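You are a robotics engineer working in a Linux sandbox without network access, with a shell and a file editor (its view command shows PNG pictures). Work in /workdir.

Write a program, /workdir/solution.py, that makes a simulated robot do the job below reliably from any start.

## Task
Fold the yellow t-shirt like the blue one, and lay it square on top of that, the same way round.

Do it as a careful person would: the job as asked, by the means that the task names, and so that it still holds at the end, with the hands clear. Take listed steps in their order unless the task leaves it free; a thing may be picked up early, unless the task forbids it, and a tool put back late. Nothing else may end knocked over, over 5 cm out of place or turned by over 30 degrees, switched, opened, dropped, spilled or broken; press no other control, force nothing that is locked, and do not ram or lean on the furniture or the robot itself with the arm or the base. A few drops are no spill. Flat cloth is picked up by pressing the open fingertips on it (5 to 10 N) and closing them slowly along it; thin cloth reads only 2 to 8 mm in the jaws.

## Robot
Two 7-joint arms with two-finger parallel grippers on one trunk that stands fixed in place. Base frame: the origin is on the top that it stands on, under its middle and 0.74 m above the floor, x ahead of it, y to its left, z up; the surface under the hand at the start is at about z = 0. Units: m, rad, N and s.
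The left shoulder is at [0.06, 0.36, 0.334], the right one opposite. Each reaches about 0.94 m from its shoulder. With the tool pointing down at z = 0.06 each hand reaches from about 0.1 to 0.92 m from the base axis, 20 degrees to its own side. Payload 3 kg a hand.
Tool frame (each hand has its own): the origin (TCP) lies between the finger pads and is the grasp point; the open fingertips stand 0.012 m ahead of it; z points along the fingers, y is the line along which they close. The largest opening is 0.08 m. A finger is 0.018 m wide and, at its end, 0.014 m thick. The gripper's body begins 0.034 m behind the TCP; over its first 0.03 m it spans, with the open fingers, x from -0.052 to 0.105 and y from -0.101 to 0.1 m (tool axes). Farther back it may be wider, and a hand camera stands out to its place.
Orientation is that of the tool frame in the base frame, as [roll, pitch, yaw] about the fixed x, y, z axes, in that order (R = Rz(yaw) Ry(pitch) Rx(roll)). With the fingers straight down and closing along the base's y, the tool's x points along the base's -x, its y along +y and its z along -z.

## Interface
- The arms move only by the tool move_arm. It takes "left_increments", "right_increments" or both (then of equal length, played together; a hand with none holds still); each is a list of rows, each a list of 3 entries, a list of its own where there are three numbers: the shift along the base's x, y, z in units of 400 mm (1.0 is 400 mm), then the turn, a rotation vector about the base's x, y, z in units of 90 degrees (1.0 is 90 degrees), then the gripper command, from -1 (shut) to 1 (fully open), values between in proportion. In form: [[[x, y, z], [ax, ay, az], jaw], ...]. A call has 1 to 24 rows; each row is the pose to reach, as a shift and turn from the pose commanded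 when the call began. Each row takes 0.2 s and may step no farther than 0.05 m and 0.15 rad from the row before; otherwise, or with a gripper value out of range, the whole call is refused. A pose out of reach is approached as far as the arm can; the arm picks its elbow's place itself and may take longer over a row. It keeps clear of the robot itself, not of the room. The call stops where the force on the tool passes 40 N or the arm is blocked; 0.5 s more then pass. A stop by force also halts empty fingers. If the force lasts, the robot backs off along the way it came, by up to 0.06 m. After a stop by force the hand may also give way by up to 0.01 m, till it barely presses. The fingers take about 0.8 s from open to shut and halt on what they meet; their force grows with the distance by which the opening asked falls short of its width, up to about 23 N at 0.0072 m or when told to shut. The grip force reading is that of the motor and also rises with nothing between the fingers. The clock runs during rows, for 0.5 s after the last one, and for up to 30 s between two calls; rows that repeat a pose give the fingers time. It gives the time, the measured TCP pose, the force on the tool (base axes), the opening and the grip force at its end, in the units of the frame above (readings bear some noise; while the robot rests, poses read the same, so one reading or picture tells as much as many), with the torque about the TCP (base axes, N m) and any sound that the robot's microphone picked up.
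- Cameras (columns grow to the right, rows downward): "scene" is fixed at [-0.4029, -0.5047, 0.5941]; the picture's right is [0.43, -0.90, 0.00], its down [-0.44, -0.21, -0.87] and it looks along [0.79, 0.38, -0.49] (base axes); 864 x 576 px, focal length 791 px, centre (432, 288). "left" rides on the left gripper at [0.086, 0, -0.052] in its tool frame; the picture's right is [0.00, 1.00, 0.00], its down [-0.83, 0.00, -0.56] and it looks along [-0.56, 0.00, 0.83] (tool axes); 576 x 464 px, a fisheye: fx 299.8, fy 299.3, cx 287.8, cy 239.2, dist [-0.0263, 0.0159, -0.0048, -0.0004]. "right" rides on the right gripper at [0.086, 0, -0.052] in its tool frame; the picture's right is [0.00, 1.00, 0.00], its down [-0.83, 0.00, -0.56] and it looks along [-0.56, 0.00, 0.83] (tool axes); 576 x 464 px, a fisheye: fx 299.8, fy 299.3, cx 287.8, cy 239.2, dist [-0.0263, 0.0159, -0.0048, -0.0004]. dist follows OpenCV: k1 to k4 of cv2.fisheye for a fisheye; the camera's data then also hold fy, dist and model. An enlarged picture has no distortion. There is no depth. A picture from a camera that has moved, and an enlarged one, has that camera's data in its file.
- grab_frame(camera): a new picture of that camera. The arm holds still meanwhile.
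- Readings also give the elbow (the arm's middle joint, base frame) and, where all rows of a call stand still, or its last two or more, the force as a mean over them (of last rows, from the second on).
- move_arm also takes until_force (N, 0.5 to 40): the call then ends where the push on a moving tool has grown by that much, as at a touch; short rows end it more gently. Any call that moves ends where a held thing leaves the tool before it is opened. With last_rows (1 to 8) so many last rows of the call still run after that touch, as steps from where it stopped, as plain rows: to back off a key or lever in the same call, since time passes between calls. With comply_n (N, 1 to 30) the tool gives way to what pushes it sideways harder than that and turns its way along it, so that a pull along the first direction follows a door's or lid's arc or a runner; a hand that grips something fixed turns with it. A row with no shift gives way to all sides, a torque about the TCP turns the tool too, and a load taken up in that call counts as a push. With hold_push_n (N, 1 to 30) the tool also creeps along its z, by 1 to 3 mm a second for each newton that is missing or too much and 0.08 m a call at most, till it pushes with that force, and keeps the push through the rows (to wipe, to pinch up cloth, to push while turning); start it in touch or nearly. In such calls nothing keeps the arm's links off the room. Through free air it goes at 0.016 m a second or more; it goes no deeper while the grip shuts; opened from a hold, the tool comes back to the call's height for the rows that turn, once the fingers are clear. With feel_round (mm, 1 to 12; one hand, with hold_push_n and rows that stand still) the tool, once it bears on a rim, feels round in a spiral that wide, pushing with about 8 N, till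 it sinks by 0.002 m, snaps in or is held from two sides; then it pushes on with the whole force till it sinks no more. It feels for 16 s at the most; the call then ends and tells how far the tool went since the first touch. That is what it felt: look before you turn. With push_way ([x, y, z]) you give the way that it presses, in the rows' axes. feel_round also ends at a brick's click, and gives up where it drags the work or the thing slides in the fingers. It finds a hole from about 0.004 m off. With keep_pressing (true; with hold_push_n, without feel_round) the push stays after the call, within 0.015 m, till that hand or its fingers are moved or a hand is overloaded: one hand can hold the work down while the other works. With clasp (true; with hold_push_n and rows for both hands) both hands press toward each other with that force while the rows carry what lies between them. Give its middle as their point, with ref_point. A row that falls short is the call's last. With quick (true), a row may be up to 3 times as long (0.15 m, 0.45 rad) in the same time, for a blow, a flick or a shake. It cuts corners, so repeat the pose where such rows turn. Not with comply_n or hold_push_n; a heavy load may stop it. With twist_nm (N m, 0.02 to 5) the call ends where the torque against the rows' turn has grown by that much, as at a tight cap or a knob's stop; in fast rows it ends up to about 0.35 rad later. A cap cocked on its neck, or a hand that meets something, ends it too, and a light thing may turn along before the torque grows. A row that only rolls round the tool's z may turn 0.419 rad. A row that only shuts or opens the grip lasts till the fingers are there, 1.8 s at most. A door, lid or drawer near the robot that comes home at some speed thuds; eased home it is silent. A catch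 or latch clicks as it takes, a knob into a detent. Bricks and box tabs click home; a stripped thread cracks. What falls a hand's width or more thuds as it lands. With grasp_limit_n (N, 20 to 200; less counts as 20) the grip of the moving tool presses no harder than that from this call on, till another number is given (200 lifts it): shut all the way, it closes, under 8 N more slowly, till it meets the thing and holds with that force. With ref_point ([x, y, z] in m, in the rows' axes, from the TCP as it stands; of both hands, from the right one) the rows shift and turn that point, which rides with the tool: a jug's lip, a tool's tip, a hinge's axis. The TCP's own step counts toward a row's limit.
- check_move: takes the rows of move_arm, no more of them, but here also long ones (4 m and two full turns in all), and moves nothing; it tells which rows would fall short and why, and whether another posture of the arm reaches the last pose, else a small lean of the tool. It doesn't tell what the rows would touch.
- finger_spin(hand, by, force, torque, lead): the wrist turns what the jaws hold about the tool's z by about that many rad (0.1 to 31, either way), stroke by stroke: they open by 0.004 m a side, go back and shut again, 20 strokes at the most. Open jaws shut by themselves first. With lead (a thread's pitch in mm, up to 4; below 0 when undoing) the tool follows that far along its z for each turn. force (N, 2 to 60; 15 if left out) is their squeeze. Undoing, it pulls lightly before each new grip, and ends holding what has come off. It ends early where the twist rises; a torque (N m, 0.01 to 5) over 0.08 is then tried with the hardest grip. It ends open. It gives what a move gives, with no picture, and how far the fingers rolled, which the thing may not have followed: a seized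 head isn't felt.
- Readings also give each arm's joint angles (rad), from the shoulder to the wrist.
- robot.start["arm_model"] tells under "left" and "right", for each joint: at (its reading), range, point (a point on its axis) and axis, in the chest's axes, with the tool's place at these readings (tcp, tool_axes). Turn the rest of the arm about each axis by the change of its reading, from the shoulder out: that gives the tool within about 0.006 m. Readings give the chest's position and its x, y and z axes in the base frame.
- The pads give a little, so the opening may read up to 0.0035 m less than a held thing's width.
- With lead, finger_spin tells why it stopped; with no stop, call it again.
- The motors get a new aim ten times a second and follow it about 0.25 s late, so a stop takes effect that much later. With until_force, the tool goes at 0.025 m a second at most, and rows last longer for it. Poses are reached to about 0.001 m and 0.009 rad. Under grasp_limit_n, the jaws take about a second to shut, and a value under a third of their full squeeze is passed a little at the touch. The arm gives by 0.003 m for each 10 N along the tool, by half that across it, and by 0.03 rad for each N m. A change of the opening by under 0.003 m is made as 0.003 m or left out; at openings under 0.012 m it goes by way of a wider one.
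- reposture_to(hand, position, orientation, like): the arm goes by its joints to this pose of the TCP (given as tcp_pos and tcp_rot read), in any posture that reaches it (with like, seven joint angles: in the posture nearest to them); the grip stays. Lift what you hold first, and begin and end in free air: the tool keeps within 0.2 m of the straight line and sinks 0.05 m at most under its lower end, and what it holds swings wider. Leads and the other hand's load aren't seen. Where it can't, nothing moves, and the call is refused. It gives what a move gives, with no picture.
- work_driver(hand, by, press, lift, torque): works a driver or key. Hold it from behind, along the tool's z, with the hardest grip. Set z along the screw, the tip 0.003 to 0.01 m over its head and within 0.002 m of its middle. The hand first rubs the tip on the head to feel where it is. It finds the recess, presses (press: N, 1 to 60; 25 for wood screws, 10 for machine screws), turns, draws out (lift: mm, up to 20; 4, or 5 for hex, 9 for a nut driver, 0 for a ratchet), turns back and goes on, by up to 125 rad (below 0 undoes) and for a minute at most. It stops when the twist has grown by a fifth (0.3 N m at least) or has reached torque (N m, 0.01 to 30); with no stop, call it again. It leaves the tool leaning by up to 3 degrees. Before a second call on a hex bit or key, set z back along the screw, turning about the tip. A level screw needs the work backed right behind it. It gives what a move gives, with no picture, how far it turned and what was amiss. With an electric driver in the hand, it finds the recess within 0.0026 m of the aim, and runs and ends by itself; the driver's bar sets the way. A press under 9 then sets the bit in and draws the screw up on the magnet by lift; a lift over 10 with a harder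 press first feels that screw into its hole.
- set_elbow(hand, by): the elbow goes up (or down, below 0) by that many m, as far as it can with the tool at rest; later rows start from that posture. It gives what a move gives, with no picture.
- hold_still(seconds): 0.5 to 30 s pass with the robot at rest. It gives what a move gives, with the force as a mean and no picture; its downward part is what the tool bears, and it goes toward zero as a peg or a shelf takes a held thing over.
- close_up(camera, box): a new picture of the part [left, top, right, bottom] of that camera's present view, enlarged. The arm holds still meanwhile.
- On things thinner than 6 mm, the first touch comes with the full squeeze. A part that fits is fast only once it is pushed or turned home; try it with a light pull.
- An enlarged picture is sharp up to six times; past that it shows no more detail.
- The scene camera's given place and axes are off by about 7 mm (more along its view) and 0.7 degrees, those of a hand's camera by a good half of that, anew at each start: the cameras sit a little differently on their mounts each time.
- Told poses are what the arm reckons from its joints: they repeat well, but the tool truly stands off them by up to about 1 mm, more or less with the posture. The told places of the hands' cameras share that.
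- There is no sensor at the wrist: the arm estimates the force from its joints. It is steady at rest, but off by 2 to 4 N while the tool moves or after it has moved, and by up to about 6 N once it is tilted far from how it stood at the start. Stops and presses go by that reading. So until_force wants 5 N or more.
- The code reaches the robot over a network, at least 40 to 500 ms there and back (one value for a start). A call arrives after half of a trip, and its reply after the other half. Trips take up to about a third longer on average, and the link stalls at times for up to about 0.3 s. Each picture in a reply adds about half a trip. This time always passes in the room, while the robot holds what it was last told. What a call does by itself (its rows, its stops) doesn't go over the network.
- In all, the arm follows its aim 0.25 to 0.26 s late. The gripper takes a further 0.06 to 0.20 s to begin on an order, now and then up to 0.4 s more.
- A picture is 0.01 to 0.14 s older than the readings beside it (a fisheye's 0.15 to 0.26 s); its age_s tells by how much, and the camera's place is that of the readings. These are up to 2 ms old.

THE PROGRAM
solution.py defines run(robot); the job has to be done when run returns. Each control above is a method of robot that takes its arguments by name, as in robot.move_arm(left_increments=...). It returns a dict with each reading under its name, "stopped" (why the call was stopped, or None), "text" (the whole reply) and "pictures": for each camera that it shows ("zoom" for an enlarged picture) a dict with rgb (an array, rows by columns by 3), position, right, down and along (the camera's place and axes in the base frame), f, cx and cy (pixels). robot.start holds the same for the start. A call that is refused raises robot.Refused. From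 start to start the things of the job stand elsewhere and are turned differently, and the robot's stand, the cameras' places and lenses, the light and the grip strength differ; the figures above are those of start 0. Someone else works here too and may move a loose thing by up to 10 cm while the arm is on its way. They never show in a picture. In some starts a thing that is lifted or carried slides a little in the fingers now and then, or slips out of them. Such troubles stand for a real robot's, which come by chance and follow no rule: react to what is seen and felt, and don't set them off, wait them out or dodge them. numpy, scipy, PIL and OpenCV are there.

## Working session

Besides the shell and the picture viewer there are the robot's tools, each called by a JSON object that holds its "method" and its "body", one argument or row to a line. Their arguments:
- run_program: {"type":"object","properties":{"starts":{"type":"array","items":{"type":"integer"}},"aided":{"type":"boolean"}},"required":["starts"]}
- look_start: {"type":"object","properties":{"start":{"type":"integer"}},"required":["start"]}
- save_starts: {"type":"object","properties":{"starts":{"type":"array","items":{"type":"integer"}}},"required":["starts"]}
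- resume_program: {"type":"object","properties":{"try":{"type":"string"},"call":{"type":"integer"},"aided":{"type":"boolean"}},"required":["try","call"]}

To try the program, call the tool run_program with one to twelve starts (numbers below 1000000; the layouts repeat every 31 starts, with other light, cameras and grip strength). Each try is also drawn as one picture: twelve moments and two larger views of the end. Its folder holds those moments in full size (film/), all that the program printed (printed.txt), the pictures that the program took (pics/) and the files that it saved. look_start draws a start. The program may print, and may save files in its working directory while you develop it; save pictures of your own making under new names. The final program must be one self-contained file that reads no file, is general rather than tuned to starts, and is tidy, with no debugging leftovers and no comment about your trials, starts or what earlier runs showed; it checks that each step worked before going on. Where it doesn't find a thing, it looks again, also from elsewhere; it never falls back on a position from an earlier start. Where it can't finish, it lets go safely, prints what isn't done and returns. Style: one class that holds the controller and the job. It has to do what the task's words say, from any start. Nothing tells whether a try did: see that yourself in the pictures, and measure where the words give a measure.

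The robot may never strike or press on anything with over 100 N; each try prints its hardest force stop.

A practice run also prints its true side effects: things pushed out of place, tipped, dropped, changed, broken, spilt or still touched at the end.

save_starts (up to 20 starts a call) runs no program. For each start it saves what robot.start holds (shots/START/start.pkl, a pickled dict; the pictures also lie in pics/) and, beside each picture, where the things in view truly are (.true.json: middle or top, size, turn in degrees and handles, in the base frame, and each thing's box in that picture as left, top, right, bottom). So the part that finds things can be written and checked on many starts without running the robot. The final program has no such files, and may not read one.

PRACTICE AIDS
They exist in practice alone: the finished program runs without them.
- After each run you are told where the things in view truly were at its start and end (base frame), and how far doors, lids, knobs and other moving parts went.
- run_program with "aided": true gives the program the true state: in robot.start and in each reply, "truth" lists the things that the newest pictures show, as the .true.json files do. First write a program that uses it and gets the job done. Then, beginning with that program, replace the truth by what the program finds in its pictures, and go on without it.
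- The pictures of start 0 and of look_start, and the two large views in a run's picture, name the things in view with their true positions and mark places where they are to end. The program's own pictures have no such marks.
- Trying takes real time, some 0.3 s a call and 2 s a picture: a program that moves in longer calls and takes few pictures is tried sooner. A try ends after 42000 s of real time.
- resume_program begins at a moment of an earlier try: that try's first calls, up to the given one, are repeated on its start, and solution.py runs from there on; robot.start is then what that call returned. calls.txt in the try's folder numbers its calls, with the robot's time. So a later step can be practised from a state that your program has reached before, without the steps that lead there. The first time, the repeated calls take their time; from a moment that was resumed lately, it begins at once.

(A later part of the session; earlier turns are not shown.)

```bash
cd /workdir; cat dev/devbase.py; cat dev/e12.py; cat dev/build.sh; cat dev/lg.sh; ls runs | tail -40
```

```text
import os, time, pickle


class Dev(ShirtFolder):
    def __init__(self, robot):
        self.t0 = time.time()
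        self.S = int(os.getcwd().split('start')[-1].split('_')[0]) if 'start' in os.getcwd() else 0
        self.tee = None
        self.nshot = 0
        super().__init__(robot)
        for h in HANDS:
            if robot.start[h + '_width'] < 0.02:
                self.opening[h] = 0.0
        self.read(robot.start)

    def trace(self, *words, **things):
        np.set_printoptions(precision=3, suppress=True, linewidth=250)
        s = self.state
        view, pts, lines = things.pop('view', None), things.pop('points', ()), things.pop('lines', ())
        if view is not None:
            self.view = view
        if 'image' in things:
            self.nshot += 1
            cv2.imwrite(f'v{self.nshot:02d}_side.png', things.pop('image')[..., ::-1])
        if words[0] == 'look':
            self.photo(things.pop('hand'))
            return
        if words[0] == 'film':
            for c in HANDS + ('scene',):
                self.photo(c)
            words = ('state', 'film')
        if words[0] == 'view':
            self.shot_y = self.shirt_at[1]
            return
        if words[0] in ('tip', 'hem'):
            self.shot_y = pts[0][1]
        if words[0] in ('stages', 'folding'):
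            self.late = True
        if words[0] in ('spot', 'pile', 'floor', 'fits') and not getattr(self, 'verbose', False):
            return
        if view is not None or len(pts) or len(lines):
            self.shot(words[0], self.view, pts, lines)
        if words and words[0] in ('pinched', 'state', 'hanging'):
            words += tuple(f"{h[0]}:{self.pose[h][:6]} F{s[h+'_ft_force']} w={s[h+'_width']} q={np.round(s[h+'_joint angles'],1).tolist()}" for h in HANDS)
        with open('log.txt', 'a') as f:
            print(f"{s['time']:6.1f} {time.time()-self.t0:5.0f}", *words, *(f"{k}={np.round(v,3) if isinstance(v,(float,np.floating,np.ndarray)) else v}" for k, v in things.items()), file=f)

    def photo(self, hand):
        r = self.robot.grab_frame(camera=hand)
        self.state = dict(self.state, time=r.get('time', self.state['time']))
        for t in r.get('truth', []):
            if 'yellow' in t['name']:
                self.tee = t
                if t.get('own_corners') == getattr(self, 'last_corners', None):
                    continue
                self.last_corners = t.get('own_corners')
                c = np.array(t['own_corners']); a, b = c[1] - c[0], np.array(t['neck']) - c[0]
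                self.trace(f'<{hand}>', 'cross', round(a[0] * b[1] - a[1] * b[0], 3), t.get('own_corners'), 'neck', t.get('neck'), 'open', t.get('lies_open'), 'top', t['top_z'], 'rect', np.array(t['corners'])[:, :2].tolist() if t['top_z'] > 0.06 and 'corners' in t else '', {k: v for k, v in t.items() if k not in ('name', 'centre', 'corners', 'top_z', 'own_corners', 'lies_open', 'neck', 'box')} or '')
            elif 'folded' in t['name'] and getattr(self, 'late', False):
                self.trace('   ', t['name'], t['centre'], {k: v for k, v in t.items() if 'deg' in k or 'turn' in k or 'yaw' in k})
        return r['pictures'][hand]

    def send(self, rows, **options):
        r = super().send(rows, **options)
        if r['stopped']:
            self.trace('STOP', r['stopped'][:140])
        return r

    def ease(self, route, stiffness, rounds, scatter=False):
        r = super().ease(route, stiffness, rounds, scatter)
        self.eases = getattr(self, 'eases', 0) + (rounds > 3)
        if r[2] > 0.008 and rounds > 3 and not scatter:
            ch = {h: np.vstack([self.pose[h], p]) for h, p in r[0].items()}
            n = len(next(iter(ch.values()))) - 1
            f = self.faults({h: self.spread(c, np.full(n, 8))[None] for h, c in ch.items()})[0].reshape(n, 8, -1).max(1)
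            names = [h[0] + '.' + k for h in HANDS if h in ch for k in 'joint lag wrist wall mast foot table self'.split()] + ['arms']
            self.trace('  faults', [(int(i), names[j], round(float(f[i, j]), 3)) for i, j in zip(*np.nonzero(f > 0.006))], {h: np.round(p[[0, -1], :6], 2).tolist() for h, p in r[0].items()})
        return r

    def shot(self, tag, view, pts=(), lines=()):
        im = np.ascontiguousarray(view[::-1, ::-1])
        px = lambda p: (int(round((MAP[0, -1, 1] - p[1]) / CELL)), int(round((MAP[-1, 0, 0] - p[0]) / CELL)))
        for x in np.arange(0.1, 0.71, 0.1):
            for y in np.arange(-0.9, 0.91, 0.1):
                cv2.circle(im, px((x, y)), 1 if abs(y) > .01 else 2, (255, 255, 255), -1)
        for i, p in enumerate(pts):
            cv2.circle(im, px(p), 3, [(255, 0, 0), (0, 255, 0), (0, 0, 255), (255, 0, 255), (0, 255, 255)][i % 5], -1)
        for l in lines:
            cv2.polylines(im, [np.array([px(p) for p in l])], True, (0, 255, 255), 1)
        c = px((0, getattr(self, 'shot_y', -0.35)))[0]
        self.nshot += 1
        cv2.imwrite(f'v{self.nshot:02d}_{tag}.png', im[40:-10, max(c - 210, 0):c + 210, ::-1])


class Enough(Exception):
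    pass


class Timed(Dev):
    def shake_out(self):
        if self.state['time'] > 230:
            raise Enough
        super().shake_out()


def run(robot):
    x = Timed(robot)
    try:
        x.work(3)
    except Enough:
        x.trace('enough')
    x.park()
    for h in HANDS:
        x.photo(h)
#!/bin/sh
# build.sh [experiment.py]: core for offline tests, and solution.py
cd /workdir; cat src/[0-9]*.py > tmp/core.py
[ -n "$1" ] && cat tmp/core.py dev/devbase.py "$1" > solution.py && python -m py_compile solution.py
true
#!/bin/sh
# lg.sh RUN START... : short log
r=$1; shift
for s in "$@"; do echo "=== $s"; grep -v " plan \| press \|faults\|pinched\|hanging\|<left>\|<right>\|folded .* t-shirt" /workdir/runs/${r}_start$s/log.txt | sed 's/ l:\[.*q=\[[^]]*\]//' | cut -c1-${W:-200} | grep -v "^ *[0-9.]* *[0-9]* \(tip\|grips\|fold\|state\)$"; done
019_start17
020_start17
021_start0
021_start14
021_start17
021_start26
021_start28
021_start8
022_start110
022_start141
022_start17
022_start172
022_start48
022_start79
023_start12
023_start13
023_start24
023_start3
023_start5
023_start9
024_start12
024_start13
024_start24
024_start3
024_start5
024_start9
025_start11
025_start19
025_start25
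025_start29
025_start5
025_start8
026_start3
027_start3
028_start11
028_start12
028_start13
028_start22
028_start5
028_start8
```

View /workdir/start0/pics/000_scene.png

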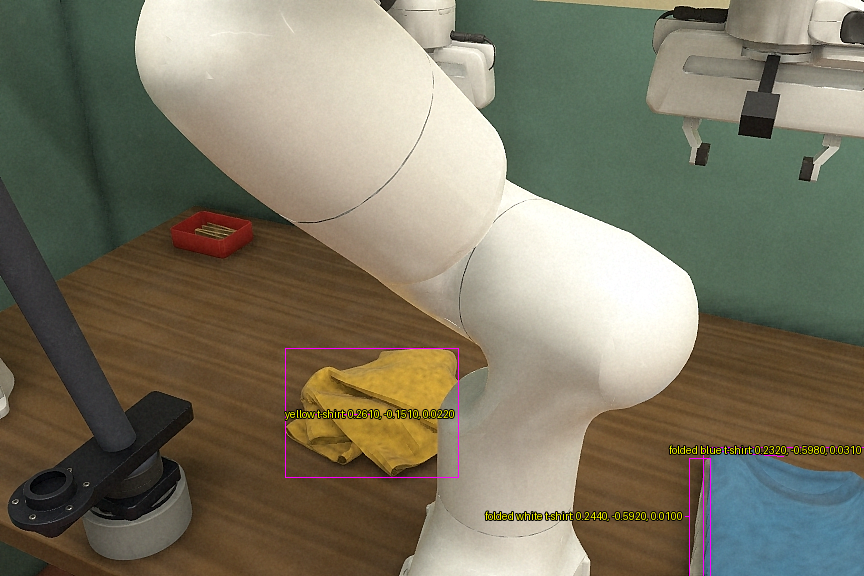

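```bash
cd /workdir; grep -n "def slide" -A48 tmp/src_027/40_job.py; grep -n "def square_up" -A32 tmp/src_027/40_job.py; ls runs/018_start17 runs/027_start3; cat dev/m.py dev/crop.py
```

```text
387:    def square_up(self):
388-        """Slide and turn the shirt on the pile till their edges agree."""
389-        for _ in range(5):
390-            box, _ = self.inspect(PILE_TOP)
391-            shift, turn = self.pile.middle - box.middle, wrap(self.pile.heading - box.heading)
392-            self.trace("square", shift=shift, turn=turn)
393-            if np.linalg.norm(shift) > 0.09:
394-                raise Mess("the shirt is not on the pile")
395-            if np.linalg.norm(shift) < 0.014 and abs(turn) < 0.08:
396-                return
397-            self.slide(box, box._replace(middle=box.middle + shift + np.clip(0.6 * shift, -0.008, 0.008),
398-                                         heading=box.heading + turn + np.clip(turn, -0.2, 0.2)), PILE_TOP + 0.006, 4.5)
399-            self.collar = box.heading + 0.8 * turn
400-        raise Trouble("the shirt does not lie square on the pile")
401-
402-    # ------------------------------------------------------------------ the job
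403-
404-    def work(self, rounds=4):
405-        """Go through the steps; one that fails is tried again, and a shirt out of shape is begun anew."""
406-        steps = (self.shake_out, self.open_out, self.fold_side, self.fold_in_half, self.stack, self.square_up)
407-        done = failures = 0
408-        while done < len(steps):
409-            try:
410-                steps[done]()
411-                done, failures = done + 1, 0
412-            except (Trouble, self.robot.Refused) as trouble:
413-                self.trace("state", "TROUBLE", steps[done].__name__, trouble)
414-                self.let_go()
415-                failures += 1
416-                if isinstance(trouble, Mess) or failures > 2:
417-                    rounds -= 1
418-                    if not rounds:
419-                        print(f"Not done: the yellow shirt is not folded and laid on the blue one ({trouble}).")
runs/018_start17:
calls.txt
film
film.png
log.txt
pics
printed.txt
solution.py
v01_start.png
v02_slid.png
v03_final.png

runs/027_start3:
calls.txt
film
film.png
log.txt
pics
printed.txt
solution.py
v01_packet.png
v02_carry.png
v03_packet.png
import sys; sys.path.insert(0,'/workdir/dev')
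from vis import *
# usage: m.py out cols width patterns...
out, cols, w = sys.argv[1], int(sys.argv[2]), int(sys.argv[3])
fs = [f for p in sys.argv[4:] for f in sorted(glob.glob(p)) if '/000_' not in f]
save(out, montage(fs, cols, w, [f.split('/')[1].split('_')[1][5:] + ' ' + os.path.basename(f)[:-4] for f in fs]))
"""crop.py out cols 'run_start:index,index' ... : rectified crops of zoom pictures around the yellow shirt"""
import sys; sys.path[:0]=['/workdir/dev','/workdir']
import numpy as np, cv2, glob, vis, os
from solution import *
x=ShirtFolder.__new__(ShirtFolder); ims=[]; cols=int(sys.argv[2]); R=float(os.environ.get('R',.16)); N=int(os.environ.get('N',400))
for a in sys.argv[3:]:
    r,ks=a.split(':'); z=sorted(glob.glob(f"/workdir/runs/{r.replace('_','_start')}/pics/*zoom.png"))
    for k in map(int,ks.split(',')):
        p=vis.load(z[k]); m=x.yellow(x.top_view(p,.03)); c=MAP[m].mean(0) if m.any() else np.array([.3,0])
        g=np.stack(np.meshgrid(c[0]+np.linspace(R,-R,N),c[1]+np.linspace(R,-R,N),indexing='ij'),2)
        im=np.ascontiguousarray(x.sample(p,np.dstack([g,np.full(g.shape[:2],0.03)]))[...,::-1])
        cv2.putText(im,f'{r} {os.path.basename(z[k])[:3]}',(4,16),0,.55,(255,0,255),1); ims.append(im)
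ims+=[ims[0]*0]*(-len(ims)%cols)
cv2.imwrite(sys.argv[1],np.vstack([np.hstack(ims[i:i+cols]) for i in range(0,len(ims),cols)]))
```

```bash
cd /workdir; cat dev/dryall.sh; cat dev/carry.py; cat dev/mock.py; cat dev/e14.py
```

```text
#!/bin/sh
# dryall.sh script STARTS...
cd /workdir; export OMP_NUM_THREADS=1 OPENBLAS_NUM_THREADS=1; s=$1; shift
echo ${@:-$(seq 0 30)} | tr ' ' '\n' | xargs -P 2 -n 1 python dev/$s.py 2>&1 | sort -n | grep -v '^ \?[0-9]*$'
"""dry run of the carry alone, with details"""
import sys, os, time; sys.path[:0]=['/workdir/dev','/workdir']
import numpy as np, cv2
import solution as so; from mock import Mock
from solution import *
np.set_printoptions(precision=2,suppress=True,linewidth=220)
def poly(c):
    m=np.zeros(MAP.shape[:2],np.uint8); cv2.fillPoly(m,[np.round(((np.array(c)-MAP[0,0])/CELL)[:,::-1]).astype(np.int32)],1); return m>0
class Stop(Exception): pass
class S(Dev):
    def shot(s,*a,**k): pass
    def look(s,height=0):
        s.park(MAP[s.mask].mean(0)); s.shirt_at=MAP[s.mask].mean(0); s.view=None; return None,s.mask
    def trace(s,*w,**k):
        if w[0]=='plan' and hasattr(s,'seen'): s.seen.append((round(float(k['cost']),1),round(float(k['worst']),3)))
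        if w[0]=='carry': s.seen=[]
        if w[0]=='  faults' and os.environ.get('F') and hasattr(s,'seen'): print(w[1])
    def approach(s,*a,**k):
        s.route=super().approach(*a,**k); raise Stop
def one(n):
    x=S(Mock(n)); x.survey(); t=time.time()
    neck=int(os.environ.get('NECK',0)) or min((1,-1),key=lambda k:x.side_spot(k).cost)
    mid,ang,_=x.side_spot(neck); x.collar=ang+neck*np.pi/2
    x.shirt_at=np.array([mid[0]+0.095,neck*0.14]); x.mask=poly(x.rim_of(Box(x.shirt_at,x.collar,.215,.18)))
    try: x.stack()
    except Stop: pass
    except NoWay: print(n,neck,'NOWAY',x.seen); return
    r=x.route; dev={}
    for h,p in r.items():
        arm=p[2,3]; nominal=np.unwrap(np.arctan2(*(r['left'][2:,:2]-r['right'][2:,:2]).T[::-1])); yaw=p[2:,3]-nominal; yaw=(yaw+np.pi/2)%np.pi-np.pi/2
        dev[h]=f"{h[0]} pick {p[2,4]:+.2f} yaw {np.abs(yaw).max():.2f} tilt {p[2:,4].min():+.2f}..{p[2:,4].max():+.2f} roll {np.abs(p[2:,5]).max():.2f}"
    print(n,neck,x.pile.middle,*dev.values(),x.seen,f'{time.time()-t:.0f}s',flush=True)
    if os.environ.get('V'):
        chains={h:np.vstack([x.pose[h],p]) for h,p in r.items()}; k=len(chains['left'])-1
        q={h:x.foresee(h,x.spread(c,np.full(k,8))[None])[0][0,7::8] for h,c in chains.items()}
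        for i in range(k): print(i,*(f"{r[h][i,:6]} {q[h][i].round(1)}" for h in HANDS))
if __name__=='__main__':
    for n in map(int,sys.argv[1:]): one(n)
"""offline stand-in for the robot: kinematics only"""
import sys, pickle; sys.path.insert(0,'/workdir/dev')
import numpy as np, kin
from scipy.spatial.transform import Rotation as Rot
class Mock:
    class Refused(Exception): pass
    def __init__(s, start):
        s.n = start
        s.start = pickle.load(open(f'/workdir/shots/{start}/start.pkl','rb'))
        s.q = {h: np.array(s.start[h+'_joint angles'])[None] for h in ('left','right')}; s.t = 0; s.hist=[]
    def reply(s):
        r = dict(stopped=None, time=s.t, text='')
        for h, sd in (('left',1),('right',-1)):
            _,_,t,R = kin.fk(s.q[h], sd)
            r[h+'_tcp_pos']=t[0].tolist(); r[h+'_tcp_rot']=Rot.from_matrix(R[0]).as_euler('xyz').tolist(); r[h+'_joint angles']=s.q[h][0].tolist()
            r[h+'_width']=0.006; r[h+'_ft_force']=[0,0,max(0,(0.018-t[0][2])*3000)]; r[h+'_grip_force']=20
        return r
    def move_arm(s, **kw):
        for h, sd in (('left',1),('right',-1)):
            rows = kw.get(h+'_increments')
            if not rows: continue
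            _,_,t,R = kin.fk(s.q[h], sd); last=(np.zeros(3),Rot.identity())
            for sh, tu, j in rows:
                sh=np.array(sh)*.4; tu=Rot.from_rotvec(np.array(tu)*np.pi/2)
                assert np.linalg.norm(sh-last[0])<=(.15 if kw.get('quick') else .05) and (tu*last[1].inv()).magnitude()<=(.45 if kw.get('quick') else .15), 'step'
                last=(sh,tu)
                p=t[0]+sh
                if kw.get('until_force'): p[2]=max(p[2],0.014)
                s.q[h]=kin.ik(s.q[h],sd,p,tu.as_matrix()@R[0])
            n=len(rows)
        s.t += .2*n+.7
        return s.reply()
    def reposture_to(s, hand, position, orientation, like):
        s.q[hand]=kin.ik(np.array(like,float), 1 if hand=='left' else -1, np.array(position), Rot.from_euler('xyz',orientation).as_matrix(), it=20); s.t+=2
        return s.reply()
    def hold_still(s, seconds): s.t+=seconds; return s.reply()
    def grab_frame(s, camera):
        import glob, vis
        d = glob.glob(f'/workdir/runs/00[567]_start{s.n}/pics/')[0]
        p = vis.load(d + {'left': '002_left.png', 'right': '003_right.png', 'scene': '000_scene.png'}[camera])
        return dict(pictures={camera: p}, time=s.t, truth=s.truth)
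    def close_up(s, camera, box):
        r = s.grab_frame(camera); r['pictures']['zoom'] = r['pictures'][camera]; return r
    truth = [dict(name='yellow', own_corners=[[.25,-.6,0],[.48,-.55,0],[.48,-.2,0],[.1,-.3,0]], neck=[.3,-.18,0], top_z=0.01)]


HEM_SHORT = (-0.018, 0.022)
P = dict(bite=0.028, lean=0.4, sweep=0.05)


class Exp(Dev):
    def peek(self, tag):
        self.trace('state', tag)
        for c in HANDS:
            self.photo(c)
        if tag.startswith('air'):
            self.photo('scene')

    def take(self, *a, **k):
        r = super().take(*a, **k)
        self.peek('pinch')
        return r

    def put(self, route, step=0.025):
        self.follow({h: poses[:-1] for h, poses in route.items()}, step)
        self.peek('down')
        super().put({h: poses[-2:] for h, poses in route.items()}, step)
        self.peek('off')

    def carrying(self, start, goal, angles, half, hang, lean):
        way = -along(self.pile.heading)
        stations = [(*(goal - back * way), z + (hang - 0.204) * (z - 0.07) / 0.18, 1.0, roll * lean) for back, z, roll in
                    ((0.22, 0.285, 0), (0.215, 0.25, 0), (0.145, 0.225, 0), (0.07, 0.165, 0.4), (0.02, 0.1, 1), (0.0, 0.074, 1))]
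        x, y, z = stations[0][:3]
        way = np.array([(*start, 0.1, 0, 0), (*start, z, 0, 0), (max(0.36, (start[0] + x) / 2), (start[1] + y) / 2, z + 0.01, 0.6, 0), *stations])
        way[:, 3] *= wrap(angles[1] - angles[0])
        way[:, :2] += half * along(angles[0] + np.pi / 2 + way[:, 3]).T
        return self.and_off(way, P['sweep'])

    END = -1

    def stack(self):
        self.survey()
        self.pile = self.find_pile(self.close_look(self.pile.middle)) or self.pile
        box, mask = self.inspect(0.0)
        for _ in range(0):
            stage = self.find_stage(box)
            if np.allclose(np.hstack(stage), np.hstack(box)):
                break
            self.slide(box, stage, 0.006, 7.0)
            self.collar = stage.heading
            box, mask = self.inspect(0.0)
        out, (hands, last) = along(box.heading), self.carriers()
        pair, inner = self.end_grips(mask, -out, P['bite'], 0.003)
        inner = -inner
        fold, tips = np.percentile(MAP[mask] @ out, [0.5, 99.9])
        start = box.middle + (inner - box.middle @ out) * out
        goal = self.pile.middle - (0.122 - P['bite']) * along(self.pile.heading)
        grips = dict(zip(hands, pair[::-1]))
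        ways = {h: self.carrying(start, goal, (box.heading, last), (grip.place - start) @ left_of(out), tips - inner + 0.02, P['lean'] * (1 if self.face_up else -1)) for h, grip in grips.items()}
        self.trace("carry", length=tips - fold, turn=wrap(last - box.heading), gaps=np.array([g.gap for g in pair]), points=[g.place for g in pair])
        route = self.take((grips, ways), easy=3.6)
        for a, b, step in ((0, 2, 0.03), (2, 4, 0.025), (4, 6, 0.02), (6, 7, 0.02)):
            self.follow({h: poses[a:b] for h, poses in route.items()}, step)
            self.peek('air')
        self.put({h: poses[7:] for h, poses in route.items()}, 0.02)
        self.shirt_at, self.collar, self.face_up = self.pile.middle, self.pile.heading, True


def run(robot):
    x = Exp(robot)
    x.survey()
    x.collar = -1.588
    x.face_up = False
    x.collar = -1.651
    x.stack()
    x.inspect(PILE_TOP)
    x.park()
    x.peek('air')
```

```bash
cd /workdir; grep -n "def slide" -A30 tmp/src_027/*.py | cut -d- -f3- ; cat runs/018_start17/log.txt | cut -c1-330; tail -60 runs/018_start17/solution.py; cat runs/027_start3/log.txt | grep -v " plan\| press" | cut -c1-300
```

```text
tmp/src_027/30_cloth.py:144:    def slide(self, box, goal, level, push):
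        """Set a hand's open fingertips on the folded shirt, and slide and turn it from where it lies to a goal."""
        turn, options = wrap(goal.heading - box.heading), []
        for h, shift in product(HANDS, (0.0, 0.025, 0.05, -0.03)):
            offset = shift * unit((box.middle + goal.middle) / 2 - self.shoulder(h))
            way = np.array([(*(box.middle + share * (goal.middle - box.middle) + axes_of((share - 0.5) * turn) @ offset),
                             level + TIP + 0.002, share * turn) for share in np.linspace(0, 1, 4)])
            arm = min(way[:, :2] - self.shoulder(h), key=np.linalg.norm)
            grip = Grip(way[0, :2], along(heading(arm) + (np.pi - turn) / 2), 0.08, level)
            options.append((self.reach(h, way[:, :2]).max() + 0.3 * abs(shift), {h: grip}, {h: way[1:]}))
        route = self.approach([option[1:] for option in sorted(options, key=lambda option: option[0])[:5]], sliding=True)
        self.press(route, push)
        for h, poses in route.items():
            poses[:, 2] = self.pose[h][2]
            self.follow({h: poses[3:]}, 0.022)
        self.trace("state")
        self.shirt_at = goal.middle

    def holds(self, hand, least=0.0008):
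        return self.opening[hand] == 0 and least < self.state[hand + "_width"] < 0.025

    def release(self, hands, opening=0.04):
        self.send({h: np.r_[self.pose[h][:6], opening][None] for h in hands})

    @staticmethod
    def and_off(way, sweep=0.04):
        """A way with one more row, that far on and 3 cm up, for the hand to leave by."""
        way = np.vstack([way, way[-1]])
        way[-1, :3] += [*(sweep * unit(way[-2, :2] - way[-4, :2])), 0.03]
        return way

 288.9     3 plan cost=0.068 worst=0.0
 300.0    11 <left> [[0.262, -0.356, 0.027], [0.424, -0.366, 0.025], [0.436, -0.338, 0.002], [0.383, -0.283, 0.007]] neck [0.343, -0.393, 0.002] open 0.29 top 0.04 
 300.0    12 <right> [[0.262, -0.356, 0.027], [0.424, -0.366, 0.025], [0.436, -0.338, 0.002], [0.383, -0.283, 0.007]] neck [0.343, -0.393, 0.002] open 0.29 top 0.04 
 300.0    12 floor match=0.6150000095367432
 300.0    12 pile ends=[0.008 0.024]
 300.0    12 pile ends=[0.007 0.021]
 300.0    12 survey table=[ 0.51  -0.73   0.662] walls=[-0.215  1.    -0.75   0.682] pile=Pile(middle=array([0.315, 0.307]), heading=np.float64(-2.9483812652556827), length=0.21236483752727509, width=0.17537058889865875) shirt=[ 0.338 -0.295]
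 300.0    12 plan cost=0.02 worst=0.0
 304.0    16 <right> [[0.262, -0.356, 0.027], [0.424, -0.366, 0.025], [0.436, -0.338, 0.002], [0.383, -0.283, 0.007]] neck [0.343, -0.393, 0.002] open 0.29 top 0.04 
 304.0    16 look
 304.0    16 start front=-0.201 back=-0.407 sides=[-0.431 -0.228] e=[-0.026  1.   ]
 304.0    16 plan cost=1.224 worst=0.002
 316.3    40 press z=[21.6] push=[11.]
 318.5    64 pinched l:[ 0.38   0.34   0.52  -0.001  0.353  0.008] F[1.2, 0.7, -0.2] w=0.0799 q=[-0.2, -0.5, 0.2, 2.0, 0.1, 2.0, -0.0] r:[ 0.253 -0.234  0.022  3.938 -0.44   0.004] F[-3.3, 2.4, 12.3] w=0.0034 q=[1.0, 0.2, -0.3, 2.9, -0.0, 0.5, -3.3]
 325.8   141 plan cost=0.07 worst=0.0
 338.9   152 <left> [[0.25, 0.038, 0.027], [0.345, -0.094, 0.024], [0.381, -0.098, 0.004], [0.383, -0.01, 0.007]] neck [0.273, -0.049, 0.002] open 0.31 top 0.039 
 338.9   152 look
 338.9   152 slid front=-0.133 back=-0.356 sides=[-0.356 -0.151] e=[-0.707  0.707]
 338.9   152 plan cost=0.341 worst=0.001
 345.1   173 press z=[21.3] push=[6.3]
 347.3   201 pinched l:[0.346 0.113 0.021 0.002 0.012 0.002] F[1.2, 2.8, 7.3] w=0.005 q=[0.7, 0.3, 0.0, 2.7, 0.1, 0.1, 0.7] r:[ 0.38  -0.42   0.52  -0.002  0.345 -0.001] F[-0.1, 0.4, -0.1] w=0.0781 q=[-0.2, -0.5, 0.0, 2.0, -0.0, 1.9, -0.2]
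 354.2   279 plan cost=0.052 worst=0.0
 357.8   285 <left> [[0.21, 0.299, 0.057], [0.359, 0.207, 0.026], [0.411, 0.201, 0.001], [0.383, 0.281, 0.049]] neck [0.284, 0.217, 0.032] open 0.31 top 0.074 
 357.8   285 look
 357.8   285 final front=0.545 back=0.338 sides=[-0.169  0.033] e=[0.625 0.781]
        d, s = pts @ e, pts @ ac
        front = np.percentile(d, 99.5)
        sides = np.percentile(s[np.abs(d - front + 0.05) < 0.015], [1, 99])
        self.shot(tag, self.view)
        self.trace(tag, front=front, back=np.percentile(d, 0.5), sides=sides, e=e)
        return mask, e, ac, front, sides

    def drag(self, h, grip, way, step=0.025, fall=None):
        route = self.take({h: grip}, {h: way}, [HOLDING] * len(way))
        self.follow(route, step)
        self.let_fall([h], grip.out if fall is None else fall)

    def job(self):
        run = int(os.getcwd().split('/')[-1][:3]) if '/runs/' in os.getcwd() else RUN
        if self.pose['left'][2] < 0.2:
            self.follow({'left': np.array([self.at('left', (0.25, -0.25), 0.12), self.at('left', (0.3, -0.05), 0.25)]),
                         'right': np.array([np.r_[0.43, -0.38, 0.14, self.pose['right'][3:]], np.r_[0.45, -0.38, 0.25, self.pose['right'][3:]]])})
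        self.survey()
        mask, e, ac, front, sides = self.packet('start')
        pile = self.pile
        p = (front - 0.008) * e + sides.mean() * ac
        Y = np.array([0, 1.0])
        if run % 3 == 1:
            self.drag('right', Grip(p, e, 0.04, 0.003), [(*(p + 0.02 * e), 0.022, 0), (0.33, 0.08, 0.022, 0)])
            self.shirt_at = np.array([0.33, 0.0])
            mask, e, ac, front, sides = self.packet('slid')
            p = (front - 0.008) * e + sides.mean() * ac
            self.drag('left', Grip(p, e, 0.04, 0.003), [(*(p + 0.02 * e), 0.06, 0), (0.33, 0.2, 0.085, 0), (0.325, 0.3, 0.075, 0), (0.32, 0.39, 0.066, 0)])
        elif run % 3 == 2:
            self.drag('right', Grip(p, e, 0.04, 0.003), [(*(p + 0.02 * e), 0.022, 0), (0.33, 0.16, 0.022, 0)])
            self.shirt_at = np.array([0.33, 0.08])
            for h, k, goal in (('left', -1, (0.385, 0.26)), ('right', 1, (0.245, 0.26))):
                mask, e, ac, front, sides = self.packet('slid')
                tip = self.tip_of(mask, e + k * ac)[0]
                c = tip - 0.006 * e - k * 0.02 * ac
                self.drag(h, Grip(c, e, 0.04, 0.003), [(*c, 0.07, 0), (*(c + goal) / 2, 0.09, 0), (*goal, 0.08, 0), (*goal, 0.064, 0)])
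            self.shirt_at = np.array([0.33, 0.18])
            mask, e, ac, front, sides = self.packet('up', 0.05)
            p = (front - 0.008) * e + sides.mean() * ac
            self.drag('left', Grip(p, e, 0.04, 0.043), [(*(p + 0.02 * e), 0.066, 0), (0.32, 0.39, 0.066, 0)])
        else:
            tip = self.tip_of(mask, e + ac)[0]
            out = unit(e + ac)
            c = tip - 0.014 * out
            self.drag('right', Grip(c, out, 0.04, 0.003), [(*(c + 0.02 * out), 0.022, 0), (0.33, -0.1, 0.022, -0.3), (0.33, 0.12, 0.022, -0.78)], fall=Y)
            self.shirt_at = np.array([0.33, 0.0])
            mask, e, ac, front, sides = self.packet('slid')
            c = self.tip_of(mask, Y)[0] - 0.014 * Y
            self.drag('left', Grip(c, Y, 0.04, 0.003), [(*(c + 0.02 * Y), 0.05, 0), (0.33, 0.21, 0.075, 0), (0.325, 0.3, 0.07, 0), (0.32, 0.42, 0.066, 0)])
        self.shirt_at = pile.middle
        self.packet('final', 0.055)


def run(robot):
    x = X(robot)
    try:
        x.job()
    except Trouble as e:
        x.trace('state', 'TROUBLE', e)
        print('trouble', e)
 389.4     2 <left> cross -0.0 [[0.312, -0.236, 0.013], [0.414, -0.24, 0.01], [0.429, -0.187, 0.018], [0.391, -0.162, 0.005]] neck [0.362, -0.239, 0.002] open 0.29 top 0.036 rect  
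 389.4     4 survey table=[ 0.512 -0.826  0.57 ] walls=[-0.213  1.    -0.846  0.59 ] pile=[0.337 0.115 3.063 0.204 0.171] shirt=[ 0.365 -0.13 ]
 389.4     6 survey table=[ 0.512 -0.826  0.57 ] walls=[-0.213  1.    -0.846  0.59 ] pile=[0.337 0.115 3.067 0.204 0.171] shirt=[ 0.365 -0.13 ]
 396.7    11 packet box=[ 0.365 -0.133 -1.656  0.206  0.204] front=0.25 offset=[0.008 0.006] over=0.01 fill=1.012
 396.7    11 carry length=0.212 turn=1.596 gaps=[0.036 0.04 ]
 396.7    12   faults [(2, 'l.foot', 0.033), (2, 'r.table', 0.019), (3, 'l.foot', 0.022), (3, 'r.table', 0.009), (6, 'l.wrist', 0.022), (7, 'l.wrist', 0.055), (8, 'l.wrist', 0.055), (9, 'l.wrist', 0.178), (10, 'l.wrist', 0.167), (11, 'l.wrist', 0.075), (11, 'l.self', 0.007), (12, 'l.wrist', 0.17)] {
 396.7    12   faults [(1, 'l.lag', 0.009), (2, 'l.foot', 0.017), (2, 'r.table', 0.031), (3, 'l.foot', 0.008), (3, 'r.table', 0.025), (6, 'l.wrist', 0.055), (7, 'l.wrist', 0.067), (7, 'r.table', 0.008), (8, 'l.wrist', 0.09), (9, 'l.wrist', 0.207), (10, 'l.wrist', 0.192), (10, 'l.self', 0.013), (11, 
 396.7    13   faults [(1, 'r.table', 0.006), (7, 'r.table', 0.008)] {'left': [[0.42, 0.15, 0.31, -0.27, 0.48, 0.12], [0.49, 0.19, 0.1, 1.51, 0.3, 0.4]], 'right': [[0.35, -0.08, 0.3, 0.15, 0.01, 0.1], [0.48, 0.02, 0.1, 1.53, -0.49, 0.57]]}
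 396.7    13   faults [(1, 'r.table', 0.018), (2, 'r.mast', 0.008), (5, 'r.table', 0.013), (6, 'l.joint', 0.008), (6, 'l.wrist', 0.026), (6, 'l.self', 0.018), (7, 'l.joint', 0.007), (7, 'l.wrist', 0.022), (7, 'l.self', 0.03), (8, 'l.self', 0.038), (9, 'l.self', 0.052), (10, 'l.self', 0.068), (10, 'r
 396.7    17   faults [(2, 'l.foot', 0.008), (2, 'r.table', 0.038), (3, 'r.table', 0.028), (10, 'l.self', 0.012), (11, 'l.joint', 0.007), (11, 'l.self', 0.013), (12, 'l.joint', 0.006), (12, 'l.self', 0.013)] {'left': [[0.42, 0.15, 0.31, -2.42, 0.16, -0.07], [0.49, 0.19, 0.1, -1.52, -0.49, -0.08]], '
 414.1    74 pinched l:[ 0.456 -0.065  0.021 -0.06   0.431 -0.108] F[-0.9, 1.6, 6.7] w=0.008 q=[0.8, 0.7, -0.1, 1.8, 0.5, 0.9, 0.3] r:[ 0.292 -0.05   0.02  -0.037 -0.026 -0.109] F[1.9, 2.4, 12.3] w=0.0086 q=[1.0, 0.3, -0.1, 2.7, -0.3, 0.2, 1.2]
 414.1    74 state pinch l:[ 0.456 -0.065  0.021 -0.06   0.431 -0.108] F[-0.9, 1.6, 6.7] w=0.008 q=[0.8, 0.7, -0.1, 1.8, 0.5, 0.9, 0.3] r:[ 0.292 -0.05   0.02  -0.037 -0.026 -0.109] F[1.9, 2.4, 12.3] w=0.0086 q=[1.0, 0.3, -0.1, 2.7, -0.3, 0.2, 1.2]
 414.1    77 <left> cross -0.0 [[0.311, -0.234, 0.012], [0.417, -0.236, 0.01], [0.431, -0.184, 0.02], [0.392, -0.161, 0.005]] neck [0.363, -0.237, 0.002] open 0.27 top 0.035 rect  
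 417.3   111 state air l:[ 0.453 -0.07   0.278 -0.093  0.276 -0.011] F[-1.3, -0.2, -1.4] w=0.0071 q=[0.9, 0.3, -0.2, 1.8, 0.2, 1.3, 0.6] r:[ 0.29  -0.059  0.277 -0.105 -0.513  0.012] F[-0.2, 1.7, -1.6] w=0.0067 q=[1.5, -0.6, -0.4, 2.8, -0.9, 0.9, 1.8]
 417.3   113 <left> cross 0.004 [[0.318, -0.087, 0.076], [0.444, -0.093, 0.083], [0.453, -0.081, 0.121], [0.398, -0.054, 0.144]] neck [0.377, -0.055, 0.064] open 0.09 top 0.288 rect [[0.464, -0.039], [0.281, -0.032], [0.294, -0.113], [0.448, -0.128]] 
 417.3   116 <right> cross 0.004 [[0.316, -0.096, 0.078], [0.443, -0.102, 0.084], [0.453, -0.086, 0.122], [0.398, -0.06, 0.144]] neck [0.377, -0.064, 0.064] open 0.1 top 0.288 rect [[0.464, -0.045], [0.282, -0.036], [0.291, -0.119], [0.447, -0.135]] 
 417.3   119 <scene> cross 0.004 [[0.316, -0.09, 0.077], [0.443, -0.097, 0.083], [0.453, -0.083, 0.121], [0.398, -0.057, 0.144]] neck [0.377, -0.058, 0.064] open 0.1 top 0.288 rect [[0.464, -0.041], [0.281, -0.033], [0.291, -0.115], [0.447, -0.131]] 
 423.0   165 state air l:[0.216 0.204 0.28  1.447 0.101 0.358] F[1.5, 0.0, -1.3] w=0.0065 q=[0.5, -0.9, 0.1, 2.9, 0.3, 1.4, 1.9] r:[ 0.206  0.041  0.28   1.531 -0.443  0.037] F[0.1, 0.8, 3.1] w=0.006 q=[2.1, -0.8, -1.1, 2.8, -0.9, 0.6, 0.2]
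 423.0   167 <left> cross 0.007 [[0.232, 0.057, 0.076], [0.246, 0.215, 0.084], [0.23, 0.233, 0.123], [0.205, 0.144, 0.141]] neck [0.195, 0.135, 0.067] open 0.11 top 0.288 rect [[0.251, 0.033], [0.266, 0.218], [0.176, 0.225], [0.174, 0.031]] 
 423.0   170 <right> cross 0.007 [[0.232, 0.057, 0.077], [0.239, 0.22, 0.083], [0.224, 0.235, 0.123], [0.205, 0.144, 0.141]] neck [0.194, 0.135, 0.068] open 0.11 top 0.288 rect [[0.25, 0.033], [0.259, 0.223], [0.173, 0.225], [0.175, 0.031]] 
 423.0   172 <scene> cross 0.007 [[0.225, 0.056, 0.076], [0.237, 0.217, 0.082], [0.223, 0.234, 0.122], [0.2, 0.143, 0.141]] neck [0.186, 0.135, 0.068] open 0.11 top 0.288 rect [[0.244, 0.034], [0.257, 0.219], [0.169, 0.225], [0.169, 0.03]] 
 426.2   194 state air l:[0.291 0.2   0.221 1.507 0.153 0.245] F[-0.7, -0.3, -1.3] w=0.0065 q=[0.4, -0.6, 0.1, 2.9, 0.4, 1.0, 1.7] r:[ 0.281  0.036  0.222  1.542 -0.397  0.135] F[0.3, 0.6, 3.7] w=0.0055 q=[2.3, -0.8, -1.4, 2.6, -0.9, 0.5, -0.0]
 426.2   197 <left> cross 0.007 [[0.236, 0.054, 0.043], [0.282, 0.222, 0.026], [0.28, 0.236, 0.064], [0.272, 0.136, 0.082]] neck [0.214, 0.129, 0.021] open 0.14 top 0.23 rect [[0.28, 0.019], [0.291, 0.241], [0.219, 0.221], [0.219, 0.027]] 
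 426.2   200 <right> cross 0.007 [[0.236, 0.054, 0.043], [0.282, 0.222, 0.026], [0.28, 0.236, 0.064], [0.269, 0.135, 0.082]] neck [0.214, 0.129, 0.021] open 0.14 top 0.23 rect [[0.28, 0.019], [0.291, 0.241], [0.219, 0.221], [0.219, 0.027]] 
 426.2   203 <scene> cross 0.007 [[0.236, 0.054, 0.043], [0.282, 0.222, 0.026], [0.28, 0.236, 0.064], [0.271, 0.136, 0.082]] neck [0.214, 0.129, 0.021] open 0.14 top 0.23 rect [[0.28, 0.019], [0.291, 0.241], [0.219, 0.221], [0.219, 0.027]] 
 428.7   220 state air l:[0.366 0.196 0.163 1.499 0.18  0.213] F[0.0, -0.5, -1.4] w=0.0065 q=[0.3, -0.2, 0.1, 2.8, 0.4, 0.7, 1.6] r:[ 0.356  0.031  0.163  1.578 -0.306  0.221] F[-0.1, 1.5, 2.8] w=0.0055 q=[2.5, -0.9, -1.7, 2.4, -0.8, 0.7, -0.3]
 428.7   223 <left> cross 0.008 [[0.238, 0.053, 0.043], [0.288, 0.213, 0.01], [0.298, 0.239, 0.027], [0.312, 0.129, 0.047]] neck [0.211, 0.13, 0.023] open 0.24 top 0.168 rect [[0.373, 0.214], [0.213, 0.213], [0.223, 0.027], [0.355, 0.013]] 
 431.7   253 state down l:[0.435 0.191 0.074 1.512 0.25  0.402] F[-0.3, -0.8, -1.2] w=0.0065 q=[0.3, 0.3, 0.0, 2.4, 0.4, 0.8, 1.4] r:[ 0.426  0.028  0.074  1.508 -0.389  0.58 ] F[-0.2, 0.1, 3.4] w=0.0053 q=[2.6, -1.2, -2.0, 2.1, -0.6, 0.9, -0.6]
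 431.7   256 <left> cross 0.006 [[0.246, 0.048, 0.044], [0.285, 0.214, 0.012], [0.303, 0.24, 0.022], [0.316, 0.132, 0.047]] neck [0.227, 0.132, 0.043] open 0.31 top 0.083 rect [[0.438, 0.214], [0.243, 0.213], [0.235, 0.024], [0.424, 0.01]] 
 431.7   259 <right> cross 0.006 [[0.246, 0.048, 0.044], [0.285, 0.214, 0.012], [0.303, 0.239, 0.022], [0.316, 0.132, 0.047]] neck [0.227, 0.132, 0.043] open 0.31 top 0.083 rect [[0.438, 0.214], [0.243, 0.213], [0.235, 0.024], [0.424, 0.01]] 
 439.8   321 state off l:[0.485 0.189 0.104 1.514 0.249 0.402] F[-0.7, -1.7, -1.1] w=0.0245 q=[0.3, 0.3, 0.0, 2.3, 0.4, 0.9, 1.5] r:[ 0.476  0.024  0.104  1.524 -0.41   0.561] F[0.0, 0.8, 3.7] w=0.0253 q=[2.6, -1.2, -1.9, 2.0, -0.6, 1.0, -0.7]
 439.8   322 <left> cross 0.006 [[0.246, 0.048, 0.044], [0.285, 0.214, 0.011], [0.302, 0.239, 0.021], [0.316, 0.132, 0.047]] neck [0.227, 0.131, 0.043] open 0.33 top 0.076 rect [[0.45, 0.208], [0.242, 0.213], [0.234, 0.024], [0.423, 0.01]] 
 448.4   328 packet box=[0.336 0.119 3.059 0.223 0.213] front=0.868 offset=[-0.011 -0.004] over=0.009 fill=1.001
 451.4   329 state air l:[ 0.38   0.34   0.52  -0.002  0.344 -0.002] F[-0.5, -0.7, 0.3] w=0.0794 q=[0.4, -0.5, -0.2, 2.0, -0.1, 1.9, 0.2] r:[ 0.38  -0.34   0.52   0.004  0.346 -0.009] F[2.7, 0.0, 1.4] w=0.08 q=[0.0, -0.5, 0.0, 2.0, 0.0, 1.9, 0.0]
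```

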